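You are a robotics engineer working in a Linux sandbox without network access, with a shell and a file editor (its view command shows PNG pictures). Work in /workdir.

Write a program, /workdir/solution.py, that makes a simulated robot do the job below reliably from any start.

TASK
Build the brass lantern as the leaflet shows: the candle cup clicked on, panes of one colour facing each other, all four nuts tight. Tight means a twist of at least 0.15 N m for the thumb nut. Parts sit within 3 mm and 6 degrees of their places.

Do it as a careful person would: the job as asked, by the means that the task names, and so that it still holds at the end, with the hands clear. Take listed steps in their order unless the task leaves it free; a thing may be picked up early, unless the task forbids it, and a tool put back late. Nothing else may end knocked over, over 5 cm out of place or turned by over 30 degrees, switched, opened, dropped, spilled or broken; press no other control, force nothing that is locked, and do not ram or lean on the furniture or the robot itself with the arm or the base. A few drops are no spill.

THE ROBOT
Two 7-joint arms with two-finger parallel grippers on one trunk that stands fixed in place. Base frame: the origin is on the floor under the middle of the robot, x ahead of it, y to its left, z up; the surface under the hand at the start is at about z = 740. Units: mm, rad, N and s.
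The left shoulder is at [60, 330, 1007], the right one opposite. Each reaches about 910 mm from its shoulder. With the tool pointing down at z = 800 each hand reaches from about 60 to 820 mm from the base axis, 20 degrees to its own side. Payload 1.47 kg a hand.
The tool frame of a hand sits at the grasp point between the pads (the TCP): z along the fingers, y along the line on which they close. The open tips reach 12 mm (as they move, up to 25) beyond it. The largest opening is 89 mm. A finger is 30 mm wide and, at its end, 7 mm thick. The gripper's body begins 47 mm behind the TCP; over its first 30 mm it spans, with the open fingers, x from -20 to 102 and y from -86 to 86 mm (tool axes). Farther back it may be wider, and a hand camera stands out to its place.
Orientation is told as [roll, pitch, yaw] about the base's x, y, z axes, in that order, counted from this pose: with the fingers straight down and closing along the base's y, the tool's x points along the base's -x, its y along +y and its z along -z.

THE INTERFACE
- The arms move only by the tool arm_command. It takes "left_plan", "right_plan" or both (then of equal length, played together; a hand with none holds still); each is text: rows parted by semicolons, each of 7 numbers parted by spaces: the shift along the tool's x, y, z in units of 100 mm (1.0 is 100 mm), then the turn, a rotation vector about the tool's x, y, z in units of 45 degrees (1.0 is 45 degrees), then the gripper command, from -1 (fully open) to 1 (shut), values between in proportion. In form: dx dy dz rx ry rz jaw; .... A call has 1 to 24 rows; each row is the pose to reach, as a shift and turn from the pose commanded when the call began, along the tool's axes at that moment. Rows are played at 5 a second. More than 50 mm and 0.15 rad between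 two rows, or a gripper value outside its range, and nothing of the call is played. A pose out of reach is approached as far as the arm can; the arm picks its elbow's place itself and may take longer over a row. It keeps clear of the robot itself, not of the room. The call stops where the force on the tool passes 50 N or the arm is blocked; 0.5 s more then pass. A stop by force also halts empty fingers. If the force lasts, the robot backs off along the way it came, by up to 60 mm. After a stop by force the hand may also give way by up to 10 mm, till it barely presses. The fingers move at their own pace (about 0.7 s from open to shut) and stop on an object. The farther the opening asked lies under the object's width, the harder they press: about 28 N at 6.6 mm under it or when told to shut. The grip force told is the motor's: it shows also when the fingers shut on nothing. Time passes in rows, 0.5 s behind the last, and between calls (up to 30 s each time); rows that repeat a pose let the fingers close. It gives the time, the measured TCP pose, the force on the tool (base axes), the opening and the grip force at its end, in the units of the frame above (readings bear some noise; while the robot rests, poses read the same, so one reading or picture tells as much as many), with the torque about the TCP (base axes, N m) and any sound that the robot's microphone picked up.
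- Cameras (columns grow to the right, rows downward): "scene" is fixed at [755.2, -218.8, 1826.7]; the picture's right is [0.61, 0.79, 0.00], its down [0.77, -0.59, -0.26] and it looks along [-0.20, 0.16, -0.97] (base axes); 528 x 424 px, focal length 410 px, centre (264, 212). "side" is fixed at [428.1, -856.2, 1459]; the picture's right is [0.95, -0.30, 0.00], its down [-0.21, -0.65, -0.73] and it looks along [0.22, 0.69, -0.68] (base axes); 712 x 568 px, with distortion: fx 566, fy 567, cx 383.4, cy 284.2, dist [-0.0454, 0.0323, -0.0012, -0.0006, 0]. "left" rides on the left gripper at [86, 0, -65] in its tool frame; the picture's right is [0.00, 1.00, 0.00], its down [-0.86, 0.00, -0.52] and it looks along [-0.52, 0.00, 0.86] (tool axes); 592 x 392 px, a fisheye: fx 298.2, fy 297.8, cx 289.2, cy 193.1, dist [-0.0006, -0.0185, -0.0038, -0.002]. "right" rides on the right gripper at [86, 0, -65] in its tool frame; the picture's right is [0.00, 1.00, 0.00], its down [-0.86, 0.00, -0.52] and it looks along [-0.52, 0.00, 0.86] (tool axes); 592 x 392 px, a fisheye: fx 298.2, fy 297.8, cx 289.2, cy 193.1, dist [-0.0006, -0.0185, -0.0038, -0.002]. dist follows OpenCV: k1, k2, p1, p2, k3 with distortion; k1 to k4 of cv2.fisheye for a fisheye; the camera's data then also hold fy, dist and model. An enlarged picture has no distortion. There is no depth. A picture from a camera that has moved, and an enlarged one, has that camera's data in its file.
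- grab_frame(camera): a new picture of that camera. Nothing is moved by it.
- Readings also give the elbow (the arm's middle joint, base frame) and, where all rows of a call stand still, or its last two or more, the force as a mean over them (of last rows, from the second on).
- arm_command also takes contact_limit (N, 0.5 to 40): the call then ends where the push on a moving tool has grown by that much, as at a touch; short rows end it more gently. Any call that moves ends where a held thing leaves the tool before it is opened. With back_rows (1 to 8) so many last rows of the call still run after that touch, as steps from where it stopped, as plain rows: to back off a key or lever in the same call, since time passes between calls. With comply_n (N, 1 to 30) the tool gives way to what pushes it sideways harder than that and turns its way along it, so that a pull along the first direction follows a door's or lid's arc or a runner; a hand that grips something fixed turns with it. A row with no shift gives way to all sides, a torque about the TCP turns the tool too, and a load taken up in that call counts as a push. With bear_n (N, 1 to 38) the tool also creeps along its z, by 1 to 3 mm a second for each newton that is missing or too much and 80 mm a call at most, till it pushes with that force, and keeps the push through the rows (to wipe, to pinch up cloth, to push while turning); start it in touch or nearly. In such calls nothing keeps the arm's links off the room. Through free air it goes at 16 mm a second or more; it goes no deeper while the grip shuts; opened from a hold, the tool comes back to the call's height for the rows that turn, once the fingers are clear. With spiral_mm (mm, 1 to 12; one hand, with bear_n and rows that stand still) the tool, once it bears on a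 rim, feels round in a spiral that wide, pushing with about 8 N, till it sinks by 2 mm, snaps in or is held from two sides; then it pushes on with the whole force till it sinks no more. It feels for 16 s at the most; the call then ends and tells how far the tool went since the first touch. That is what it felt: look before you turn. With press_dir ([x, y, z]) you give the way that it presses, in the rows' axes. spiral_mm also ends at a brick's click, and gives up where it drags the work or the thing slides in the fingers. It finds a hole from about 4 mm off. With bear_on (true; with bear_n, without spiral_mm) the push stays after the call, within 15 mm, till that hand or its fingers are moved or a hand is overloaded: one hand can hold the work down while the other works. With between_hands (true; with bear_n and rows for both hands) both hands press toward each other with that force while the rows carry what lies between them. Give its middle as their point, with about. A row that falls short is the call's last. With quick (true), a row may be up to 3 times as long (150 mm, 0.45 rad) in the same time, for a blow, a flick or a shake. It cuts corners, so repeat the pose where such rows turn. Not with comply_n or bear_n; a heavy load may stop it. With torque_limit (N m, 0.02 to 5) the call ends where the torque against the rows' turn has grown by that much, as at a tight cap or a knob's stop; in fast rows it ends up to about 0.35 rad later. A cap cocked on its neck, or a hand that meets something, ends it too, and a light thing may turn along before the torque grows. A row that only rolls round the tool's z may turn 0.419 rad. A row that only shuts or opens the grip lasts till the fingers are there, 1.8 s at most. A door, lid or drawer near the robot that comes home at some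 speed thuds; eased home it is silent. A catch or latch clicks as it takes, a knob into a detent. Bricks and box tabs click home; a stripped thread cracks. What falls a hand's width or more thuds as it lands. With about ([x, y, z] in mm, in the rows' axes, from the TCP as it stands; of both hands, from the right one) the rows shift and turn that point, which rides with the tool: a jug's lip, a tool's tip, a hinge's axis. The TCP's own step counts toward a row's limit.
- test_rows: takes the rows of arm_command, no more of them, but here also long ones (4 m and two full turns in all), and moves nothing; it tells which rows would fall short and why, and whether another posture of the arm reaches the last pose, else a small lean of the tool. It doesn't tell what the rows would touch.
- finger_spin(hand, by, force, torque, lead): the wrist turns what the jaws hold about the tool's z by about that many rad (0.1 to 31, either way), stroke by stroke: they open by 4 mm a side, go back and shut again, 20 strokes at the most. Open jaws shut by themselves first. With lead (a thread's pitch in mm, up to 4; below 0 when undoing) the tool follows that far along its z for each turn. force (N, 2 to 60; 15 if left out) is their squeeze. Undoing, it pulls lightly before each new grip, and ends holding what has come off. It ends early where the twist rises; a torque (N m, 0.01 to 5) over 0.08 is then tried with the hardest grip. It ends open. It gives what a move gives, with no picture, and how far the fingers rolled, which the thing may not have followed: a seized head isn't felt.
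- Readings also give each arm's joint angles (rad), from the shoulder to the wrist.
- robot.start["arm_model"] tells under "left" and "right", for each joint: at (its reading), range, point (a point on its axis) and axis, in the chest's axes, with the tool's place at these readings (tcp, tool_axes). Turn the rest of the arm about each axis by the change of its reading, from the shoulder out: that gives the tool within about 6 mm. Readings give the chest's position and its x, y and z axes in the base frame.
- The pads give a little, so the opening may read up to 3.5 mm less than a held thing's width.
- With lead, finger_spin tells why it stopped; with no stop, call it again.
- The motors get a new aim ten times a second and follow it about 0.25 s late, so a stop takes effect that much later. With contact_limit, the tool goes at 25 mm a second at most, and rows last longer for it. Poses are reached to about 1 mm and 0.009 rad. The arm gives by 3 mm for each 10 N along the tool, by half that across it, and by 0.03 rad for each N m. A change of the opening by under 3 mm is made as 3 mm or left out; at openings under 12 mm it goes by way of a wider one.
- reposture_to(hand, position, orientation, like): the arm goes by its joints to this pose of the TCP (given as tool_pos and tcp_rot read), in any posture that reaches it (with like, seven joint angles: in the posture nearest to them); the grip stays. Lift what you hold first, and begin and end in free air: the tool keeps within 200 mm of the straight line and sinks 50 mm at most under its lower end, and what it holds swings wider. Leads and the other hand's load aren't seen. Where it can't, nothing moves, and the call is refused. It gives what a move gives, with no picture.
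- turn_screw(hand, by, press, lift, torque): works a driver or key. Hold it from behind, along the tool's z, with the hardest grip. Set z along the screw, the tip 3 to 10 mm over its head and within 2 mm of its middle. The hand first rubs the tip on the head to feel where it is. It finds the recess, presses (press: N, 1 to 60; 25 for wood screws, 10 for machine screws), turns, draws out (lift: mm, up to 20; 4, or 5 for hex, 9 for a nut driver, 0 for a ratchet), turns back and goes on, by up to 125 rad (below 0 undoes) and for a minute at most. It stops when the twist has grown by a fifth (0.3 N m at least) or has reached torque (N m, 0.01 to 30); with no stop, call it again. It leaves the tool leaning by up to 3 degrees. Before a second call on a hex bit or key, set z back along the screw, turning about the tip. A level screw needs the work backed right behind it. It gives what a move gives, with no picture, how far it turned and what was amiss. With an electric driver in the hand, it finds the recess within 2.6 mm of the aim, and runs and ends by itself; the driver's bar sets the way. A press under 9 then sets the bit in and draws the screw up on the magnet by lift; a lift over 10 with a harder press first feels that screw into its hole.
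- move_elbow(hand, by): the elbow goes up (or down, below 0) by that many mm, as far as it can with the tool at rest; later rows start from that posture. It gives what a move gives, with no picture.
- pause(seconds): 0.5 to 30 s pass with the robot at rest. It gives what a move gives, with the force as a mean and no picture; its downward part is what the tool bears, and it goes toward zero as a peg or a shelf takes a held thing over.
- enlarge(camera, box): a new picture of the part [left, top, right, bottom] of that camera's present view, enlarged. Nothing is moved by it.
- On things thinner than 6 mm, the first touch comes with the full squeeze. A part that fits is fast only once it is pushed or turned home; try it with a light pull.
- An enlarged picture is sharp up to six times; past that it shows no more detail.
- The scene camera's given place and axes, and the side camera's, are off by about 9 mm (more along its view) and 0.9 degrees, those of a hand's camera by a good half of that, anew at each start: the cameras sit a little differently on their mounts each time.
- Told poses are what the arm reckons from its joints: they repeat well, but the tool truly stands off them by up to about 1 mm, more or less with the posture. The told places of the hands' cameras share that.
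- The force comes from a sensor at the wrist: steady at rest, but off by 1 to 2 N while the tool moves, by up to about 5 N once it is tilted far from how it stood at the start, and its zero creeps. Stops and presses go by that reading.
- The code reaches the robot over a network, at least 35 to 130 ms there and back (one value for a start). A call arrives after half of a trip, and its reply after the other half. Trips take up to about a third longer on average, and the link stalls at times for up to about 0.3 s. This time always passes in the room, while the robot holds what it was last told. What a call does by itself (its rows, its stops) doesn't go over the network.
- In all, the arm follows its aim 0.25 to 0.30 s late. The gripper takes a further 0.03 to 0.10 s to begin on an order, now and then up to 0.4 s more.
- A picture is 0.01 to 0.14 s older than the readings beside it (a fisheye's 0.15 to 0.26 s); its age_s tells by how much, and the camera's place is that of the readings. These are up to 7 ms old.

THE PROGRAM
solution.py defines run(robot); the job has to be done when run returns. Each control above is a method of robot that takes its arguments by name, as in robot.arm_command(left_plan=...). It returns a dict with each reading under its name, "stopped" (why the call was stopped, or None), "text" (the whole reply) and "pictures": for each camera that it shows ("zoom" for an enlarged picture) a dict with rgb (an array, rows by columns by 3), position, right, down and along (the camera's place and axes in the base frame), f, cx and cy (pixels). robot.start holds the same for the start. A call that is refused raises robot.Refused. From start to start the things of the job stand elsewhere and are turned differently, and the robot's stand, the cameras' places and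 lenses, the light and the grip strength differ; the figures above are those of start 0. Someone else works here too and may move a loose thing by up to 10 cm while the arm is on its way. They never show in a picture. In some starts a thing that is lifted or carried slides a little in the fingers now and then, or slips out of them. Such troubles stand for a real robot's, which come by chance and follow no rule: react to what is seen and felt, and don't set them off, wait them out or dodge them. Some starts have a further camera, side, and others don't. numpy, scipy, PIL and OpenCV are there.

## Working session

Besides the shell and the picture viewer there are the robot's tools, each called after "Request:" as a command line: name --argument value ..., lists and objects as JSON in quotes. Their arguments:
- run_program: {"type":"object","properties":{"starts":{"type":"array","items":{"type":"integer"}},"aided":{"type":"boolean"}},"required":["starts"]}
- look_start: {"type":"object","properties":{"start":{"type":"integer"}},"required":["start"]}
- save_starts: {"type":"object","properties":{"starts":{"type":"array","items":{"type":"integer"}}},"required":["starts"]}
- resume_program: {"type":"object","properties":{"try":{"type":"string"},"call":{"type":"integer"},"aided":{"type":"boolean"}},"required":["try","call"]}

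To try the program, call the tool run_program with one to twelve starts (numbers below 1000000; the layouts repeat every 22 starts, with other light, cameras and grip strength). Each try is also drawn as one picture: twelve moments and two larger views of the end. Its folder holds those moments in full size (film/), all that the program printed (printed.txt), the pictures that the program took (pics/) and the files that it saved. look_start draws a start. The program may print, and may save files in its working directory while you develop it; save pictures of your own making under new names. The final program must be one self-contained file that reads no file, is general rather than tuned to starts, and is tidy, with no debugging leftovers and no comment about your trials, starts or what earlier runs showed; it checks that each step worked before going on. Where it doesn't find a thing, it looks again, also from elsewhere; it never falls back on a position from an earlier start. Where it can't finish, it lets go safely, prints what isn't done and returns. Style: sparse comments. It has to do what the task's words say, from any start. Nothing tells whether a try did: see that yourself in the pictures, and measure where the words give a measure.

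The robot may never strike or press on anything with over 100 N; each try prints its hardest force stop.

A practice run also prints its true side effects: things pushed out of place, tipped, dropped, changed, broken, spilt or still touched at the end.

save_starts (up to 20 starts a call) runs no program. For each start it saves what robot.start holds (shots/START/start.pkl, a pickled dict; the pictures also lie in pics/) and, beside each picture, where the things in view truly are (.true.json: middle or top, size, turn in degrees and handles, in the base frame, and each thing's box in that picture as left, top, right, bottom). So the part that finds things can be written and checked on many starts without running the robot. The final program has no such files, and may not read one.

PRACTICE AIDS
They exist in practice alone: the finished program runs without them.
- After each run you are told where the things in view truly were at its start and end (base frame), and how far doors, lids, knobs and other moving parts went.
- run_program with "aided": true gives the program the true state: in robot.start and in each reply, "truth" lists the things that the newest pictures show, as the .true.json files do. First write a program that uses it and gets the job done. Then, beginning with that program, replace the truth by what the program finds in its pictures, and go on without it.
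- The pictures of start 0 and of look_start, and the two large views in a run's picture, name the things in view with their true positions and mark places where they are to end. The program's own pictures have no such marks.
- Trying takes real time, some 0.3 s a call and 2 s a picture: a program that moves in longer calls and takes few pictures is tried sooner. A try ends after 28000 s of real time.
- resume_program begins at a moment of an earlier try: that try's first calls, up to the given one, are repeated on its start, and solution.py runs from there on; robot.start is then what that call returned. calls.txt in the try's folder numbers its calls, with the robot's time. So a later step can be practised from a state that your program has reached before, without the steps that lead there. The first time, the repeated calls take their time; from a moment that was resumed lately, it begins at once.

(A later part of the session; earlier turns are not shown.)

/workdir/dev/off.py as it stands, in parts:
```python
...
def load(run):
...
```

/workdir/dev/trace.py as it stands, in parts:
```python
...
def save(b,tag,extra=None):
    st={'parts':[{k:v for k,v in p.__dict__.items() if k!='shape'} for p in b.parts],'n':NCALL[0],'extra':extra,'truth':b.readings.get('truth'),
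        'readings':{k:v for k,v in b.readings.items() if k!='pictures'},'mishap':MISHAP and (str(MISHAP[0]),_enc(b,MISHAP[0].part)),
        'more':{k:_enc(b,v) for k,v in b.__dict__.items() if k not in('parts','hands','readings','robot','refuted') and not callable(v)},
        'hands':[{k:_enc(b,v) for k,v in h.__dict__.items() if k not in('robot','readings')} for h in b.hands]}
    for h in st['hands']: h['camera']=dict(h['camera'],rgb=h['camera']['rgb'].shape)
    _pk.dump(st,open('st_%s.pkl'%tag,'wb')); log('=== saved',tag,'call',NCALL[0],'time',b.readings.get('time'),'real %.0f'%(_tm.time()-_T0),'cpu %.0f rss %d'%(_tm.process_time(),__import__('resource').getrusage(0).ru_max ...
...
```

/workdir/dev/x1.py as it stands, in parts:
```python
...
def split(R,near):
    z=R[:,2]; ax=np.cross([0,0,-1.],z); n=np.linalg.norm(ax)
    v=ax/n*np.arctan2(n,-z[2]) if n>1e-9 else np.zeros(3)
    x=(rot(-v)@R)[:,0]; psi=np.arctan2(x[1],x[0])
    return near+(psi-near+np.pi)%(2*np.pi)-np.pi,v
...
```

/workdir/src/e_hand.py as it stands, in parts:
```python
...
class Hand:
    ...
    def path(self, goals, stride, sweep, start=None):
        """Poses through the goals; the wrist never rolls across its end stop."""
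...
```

View /workdir/v/end033.png

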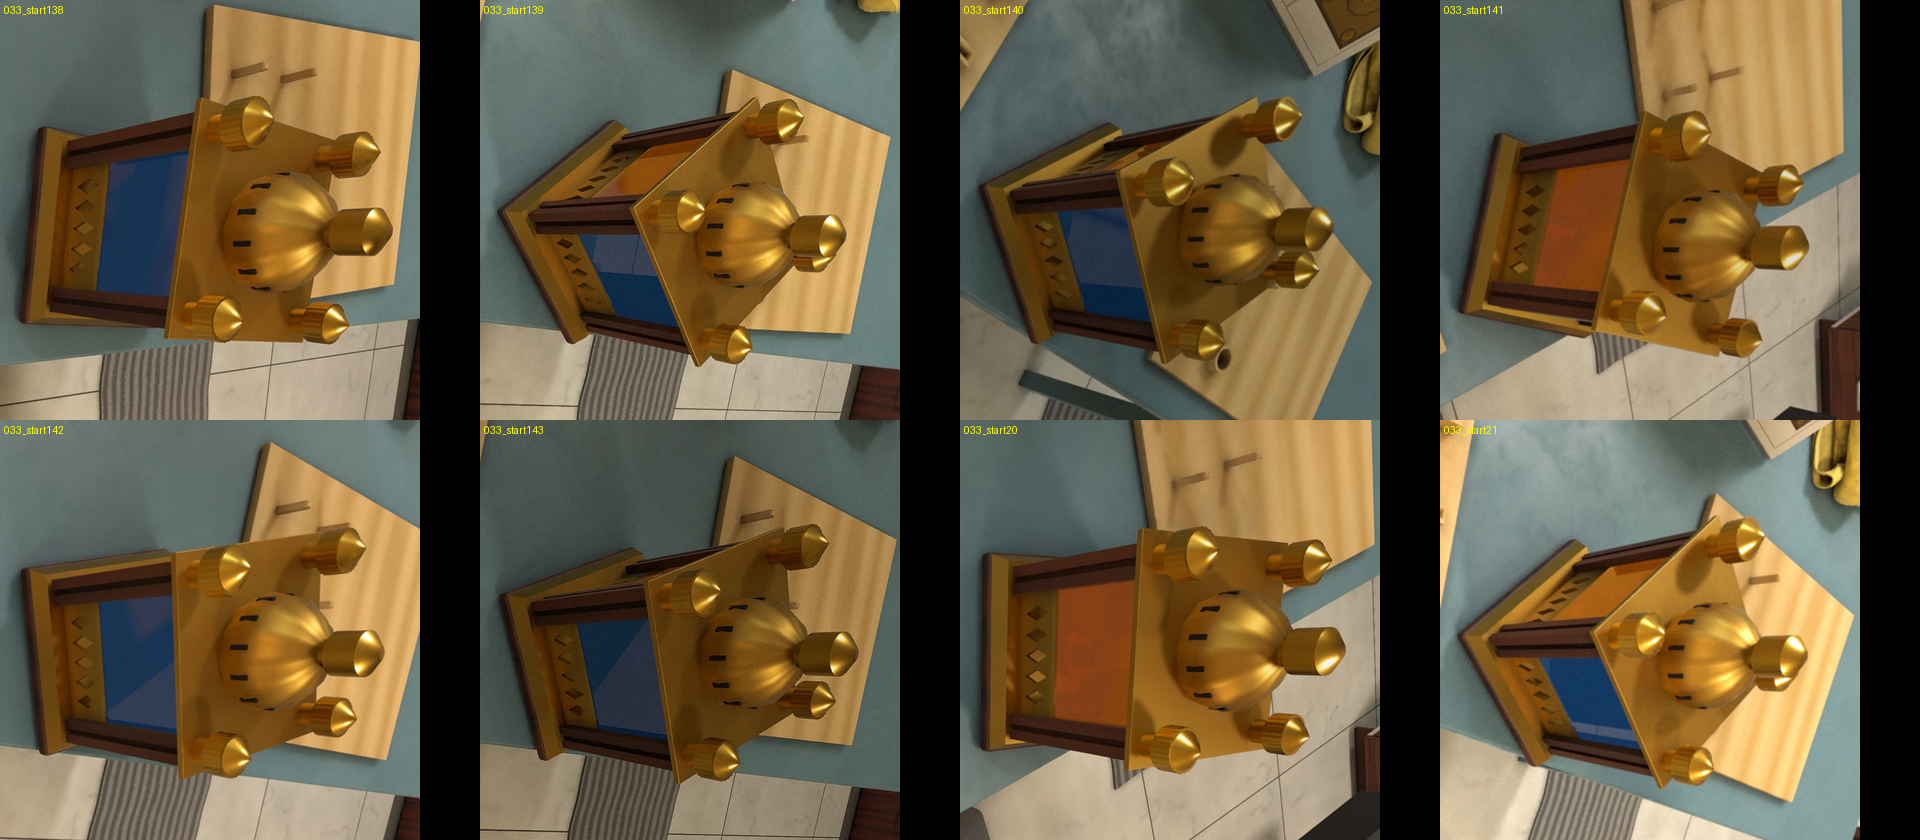

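```bash
cd /workdir; grep -n -B2 -A2 "finger_spin" runs/033_start140/calls.txt | head -30
```

```text
426-426 846.9 s arm_command
427-427 848.7 s arm_command
428:428 909.1 s finger_spin
429:429 969.8 s finger_spin
430:430 1010.2 s finger_spin
431-431 1011.2 s arm_command
432:432 1076.8 s finger_spin
433-433 1081.5 s arm_command
434-434 1086.0 s arm_command
435-435 1090.3 s arm_command
436:436 1101.8 s finger_spin
437-437 1103.1 s arm_command
438-438 1104.9 s arm_command
--
470-470 1177.3 s arm_command
471-471 1179.1 s arm_command
472:472 1239.6 s finger_spin
473:473 1300.7 s finger_spin
474:474 1369.0 s finger_spin
475-475 1369.7 s arm_command
476-476 1371.5 s arm_command
--
492-492 1395.7 s arm_command
493-493 1397.4 s arm_command
494:494 1457.6 s finger_spin
495:495 1518.8 s finger_spin
496:496 1599.0 s finger_spin
497-497 1599.8 s arm_command
498-498 1601.6 s arm_command
--
```

```bash
cd /workdir; python3 - <<'E'
import pickle,glob,os
d=pickle.load(open(sorted(glob.glob('shots/*/start.pkl'))[0],'rb'))
print({k:(v if k in('range',) else '') for k,v in d['arm_model']['right'].items()})
for r in sorted(x for x in os.listdir('runs') if x.startswith('033_')):
    calls=[l.split() for l in open(f'runs/{r}/calls.txt')]
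    g=[(int(c[0]),float(c[1])) for c in calls if c[3]=='grab_frame']
    groups=[]
    for n,t in g:
        if groups and n-groups[-1][-1][0]<=6: groups[-1].append((n,t))
        else: groups.append([(n,t)])
    print(r,[(x[0][0],round(x[0][1]),len(x)) for x in groups])
E
grep -h "finge n1" runs/03[12]_*/log.txt runs/029_*/log.txt | sed -e 's/.*q\[\([^]]*\)\]/\1/' | awk -F'[ ,]+' '{v=$7; if (v<0) v=-v; if (v>2.4) print}' | cut -c1-200
```

```text
{'at': '', 'range': [[-3.05433, 3.05433], [-2.02458, 2.05949], [-3.05433, 3.05433], [-0.05236, 3.15905], [-3.05433, 3.05433], [-1.65806, 3.10669], [-3.05433, 3.05433]], 'point': '', 'axis': '', 'slides': '', 'tcp': '', 'tool_axes': ''}
033_start138 [(5, 17, 11), (73, 218, 1), (254, 540, 4)]
033_start139 [(6, 25, 11), (76, 239, 1), (85, 254, 1), (516, 1519, 4)]
033_start140 [(6, 24, 11), (104, 282, 1)]
033_start141 [(6, 24, 11), (94, 269, 1)]
033_start142 [(6, 24, 11), (74, 224, 1)]
033_start143 [(6, 24, 11), (75, 227, 1), (201, 449, 4), (372, 751, 4)]
033_start20 [(5, 16, 11), (74, 219, 1), (85, 250, 4), (398, 831, 4), (443, 946, 4), (511, 1255, 4)]
033_start21 [(6, 25, 11), (88, 259, 1), (245, 555, 4), (270, 616, 4), (317, 725, 4), (338, 802, 4), (360, 876, 4), (382, 963, 4)]
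0.9, 0.6, -0.2, 1.4, 0.1, 1.2, 2.8 ['fingers rolled: 16.005', 'strokes: 6']
0.9, 0.6, -0.2, 1.4, 0.1, 1.2, 2.8 ['fingers rolled: 15.708', 'strokes: 6']
1.3, 0.6, -1.1, 1.8, 0.6, 1.2, 3.1 ['fingers rolled: 12.235', 'strokes: 8']
1.0, 0.6, -0.4, 1.4, 0.2, 1.2, 2.7 ['fingers rolled: 16.005', 'strokes: 6']
0.9, 0.6, -0.3, 1.4, 0.2, 1.2, 2.9 ['fingers rolled: 15.882', 'strokes: 6']
0.9, 0.6, -0.3, 1.4, 0.2, 1.2, 2.9 ['fingers rolled: 9.268', 'strokes: 7']
0.7, 0.5, -0.3, 1.5, 0.1, 1.1, 2.7 ['fingers rolled: 16.005', 'strokes: 6']
0.7, 0.5, -0.3, 1.5, 0.1, 1.1, 2.7 ['fingers rolled: 15.708', 'strokes: 6']
-0.2, 0.6, 0.7, 1.5, -0.4, 1.2, -2.9 ['fingers rolled: 16.005', 'strokes: 6']
-0.1, 0.6, 0.7, 1.5, -0.4, 1.2, -2.9 ['fingers rolled: 15.708', 'strokes: 6']
0.9, 0.7, -0.2, 1.3, 0.1, 1.2, 2.6 ['fingers rolled: 16.005', 'strokes: 6']
0.9, 0.7, -0.2, 1.3, 0.2, 1.2, 2.8 ['fingers rolled: 15.882', 'strokes: 6']
0.9, 0.6, -0.2, 1.4, 0.1, 1.2, 2.8 ['fingers rolled: 16.005', 'strokes: 6']
0.9, 0.6, -0.2, 1.4, 0.1, 1.2, 2.8 ['fingers rolled: 15.708', 'strokes: 6']
0.7, 0.8, -0.3, 1.1, 0.3, 1.3, 2.8 ['fingers rolled: 15.01', 'strokes: 8']
0.7, 0.8, -0.3, 1.1, 0.2, 1.3, 2.8 ['fingers rolled: 15.708', 'strokes: 6']
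0.7, 0.3, -0.1, 1.9, -0.0, 1.0, 3.1 ['fingers rolled: 10.647', 'strokes: 7']
0.8, 0.6, -0.3, 1.3, 0.2, 1.2, 2.8 ['fingers rolled: 12.043', 'strokes: 8']
0.7, 0.7, -0.3, 1.2, 0.3, 1.2, 2.7 ['fingers rolled: 11.17', 'strokes: 8']
0.6, 0.3, -0.1, 1.8, 0.1, 1.0, 2.6 ['fingers rolled: 10.996', 'strokes: 8', 'stopped: the twist at the wrist rose to the torque asked for']
0.6, 0.5, -0.2, 1.6, 0.1, 1.1, 2.6 ['fingers rolled: 16.005', 'strokes: 6']
0.7, 0.5, -0.3, 1.6, 0.1, 1.1, 2.8 ['fingers rolled: 15.882', 'strokes: 6']
0.9, 0.6, -0.3, 1.4, 0.2, 1.2, 2.8 ['fingers rolled: 12.043', 'strokes: 8']
0.7, 0.8, -0.3, 1.0, 0.2, 1.3, 2.5 ['fingers rolled: 11.188', 'strokes: 8']
```

```bash
cd /workdir; cat > dev/t81.py <<'E'
import sys,glob,os
from PIL import Image, ImageDraw
rows=[]
for r in sys.argv[2:]:
    calls=[l.split() for l in open(f'runs/{r}/calls.txt')]
    shots=[c for c in calls if c[3] in('grab_frame','enlarge')]
    pics=sorted(glob.glob(f'runs/{r}/pics/*.png'),key=lambda s:int(os.path.basename(s).split('_')[0]))
    pics=[p for p in pics if not os.path.basename(p).startswith('000')]
    assert len(pics)==len(shots),(r,len(pics),len(shots))
    groups=[]
    for i,c in enumerate(shots):
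        if c[3]=='grab_frame':
            if groups and int(c[0])-int(shots[groups[-1][-1]][0])<=6: groups[-1].append(i)
            else: groups.append([i])
    for g in groups[1:]:
        if len(g)>1: rows.append([(f'{r[4:]} #{shots[i][0]} {shots[i][1]}s',pics[i]) for i in (g[0]-2,g[0]-1,g[0]+1,g[0]+2)])
W,H=450,300
sheet=Image.new('RGB',(W*4,H*len(rows)))
for y,row in enumerate(rows):
    for x,(t,p) in enumerate(row):
        im=Image.open(p).convert('RGB'); s=min(W/im.width,H/im.height); im=im.resize((int(im.width*s),int(im.height*s)),Image.LANCZOS)
        ImageDraw.Draw(im).text((4,4),t,fill=(255,255,0)); sheet.paste(im,(W*x,H*y))
sheet.save(sys.argv[1]); print(len(rows))
E
python3 dev/t81.py v/rec_a.png 033_start138 033_start139 033_start143; python3 dev/t81.py v/rec_b.png 033_start20; python3 dev/t81.py v/rec_c.png 033_start21
```

```text
4
4
6
```

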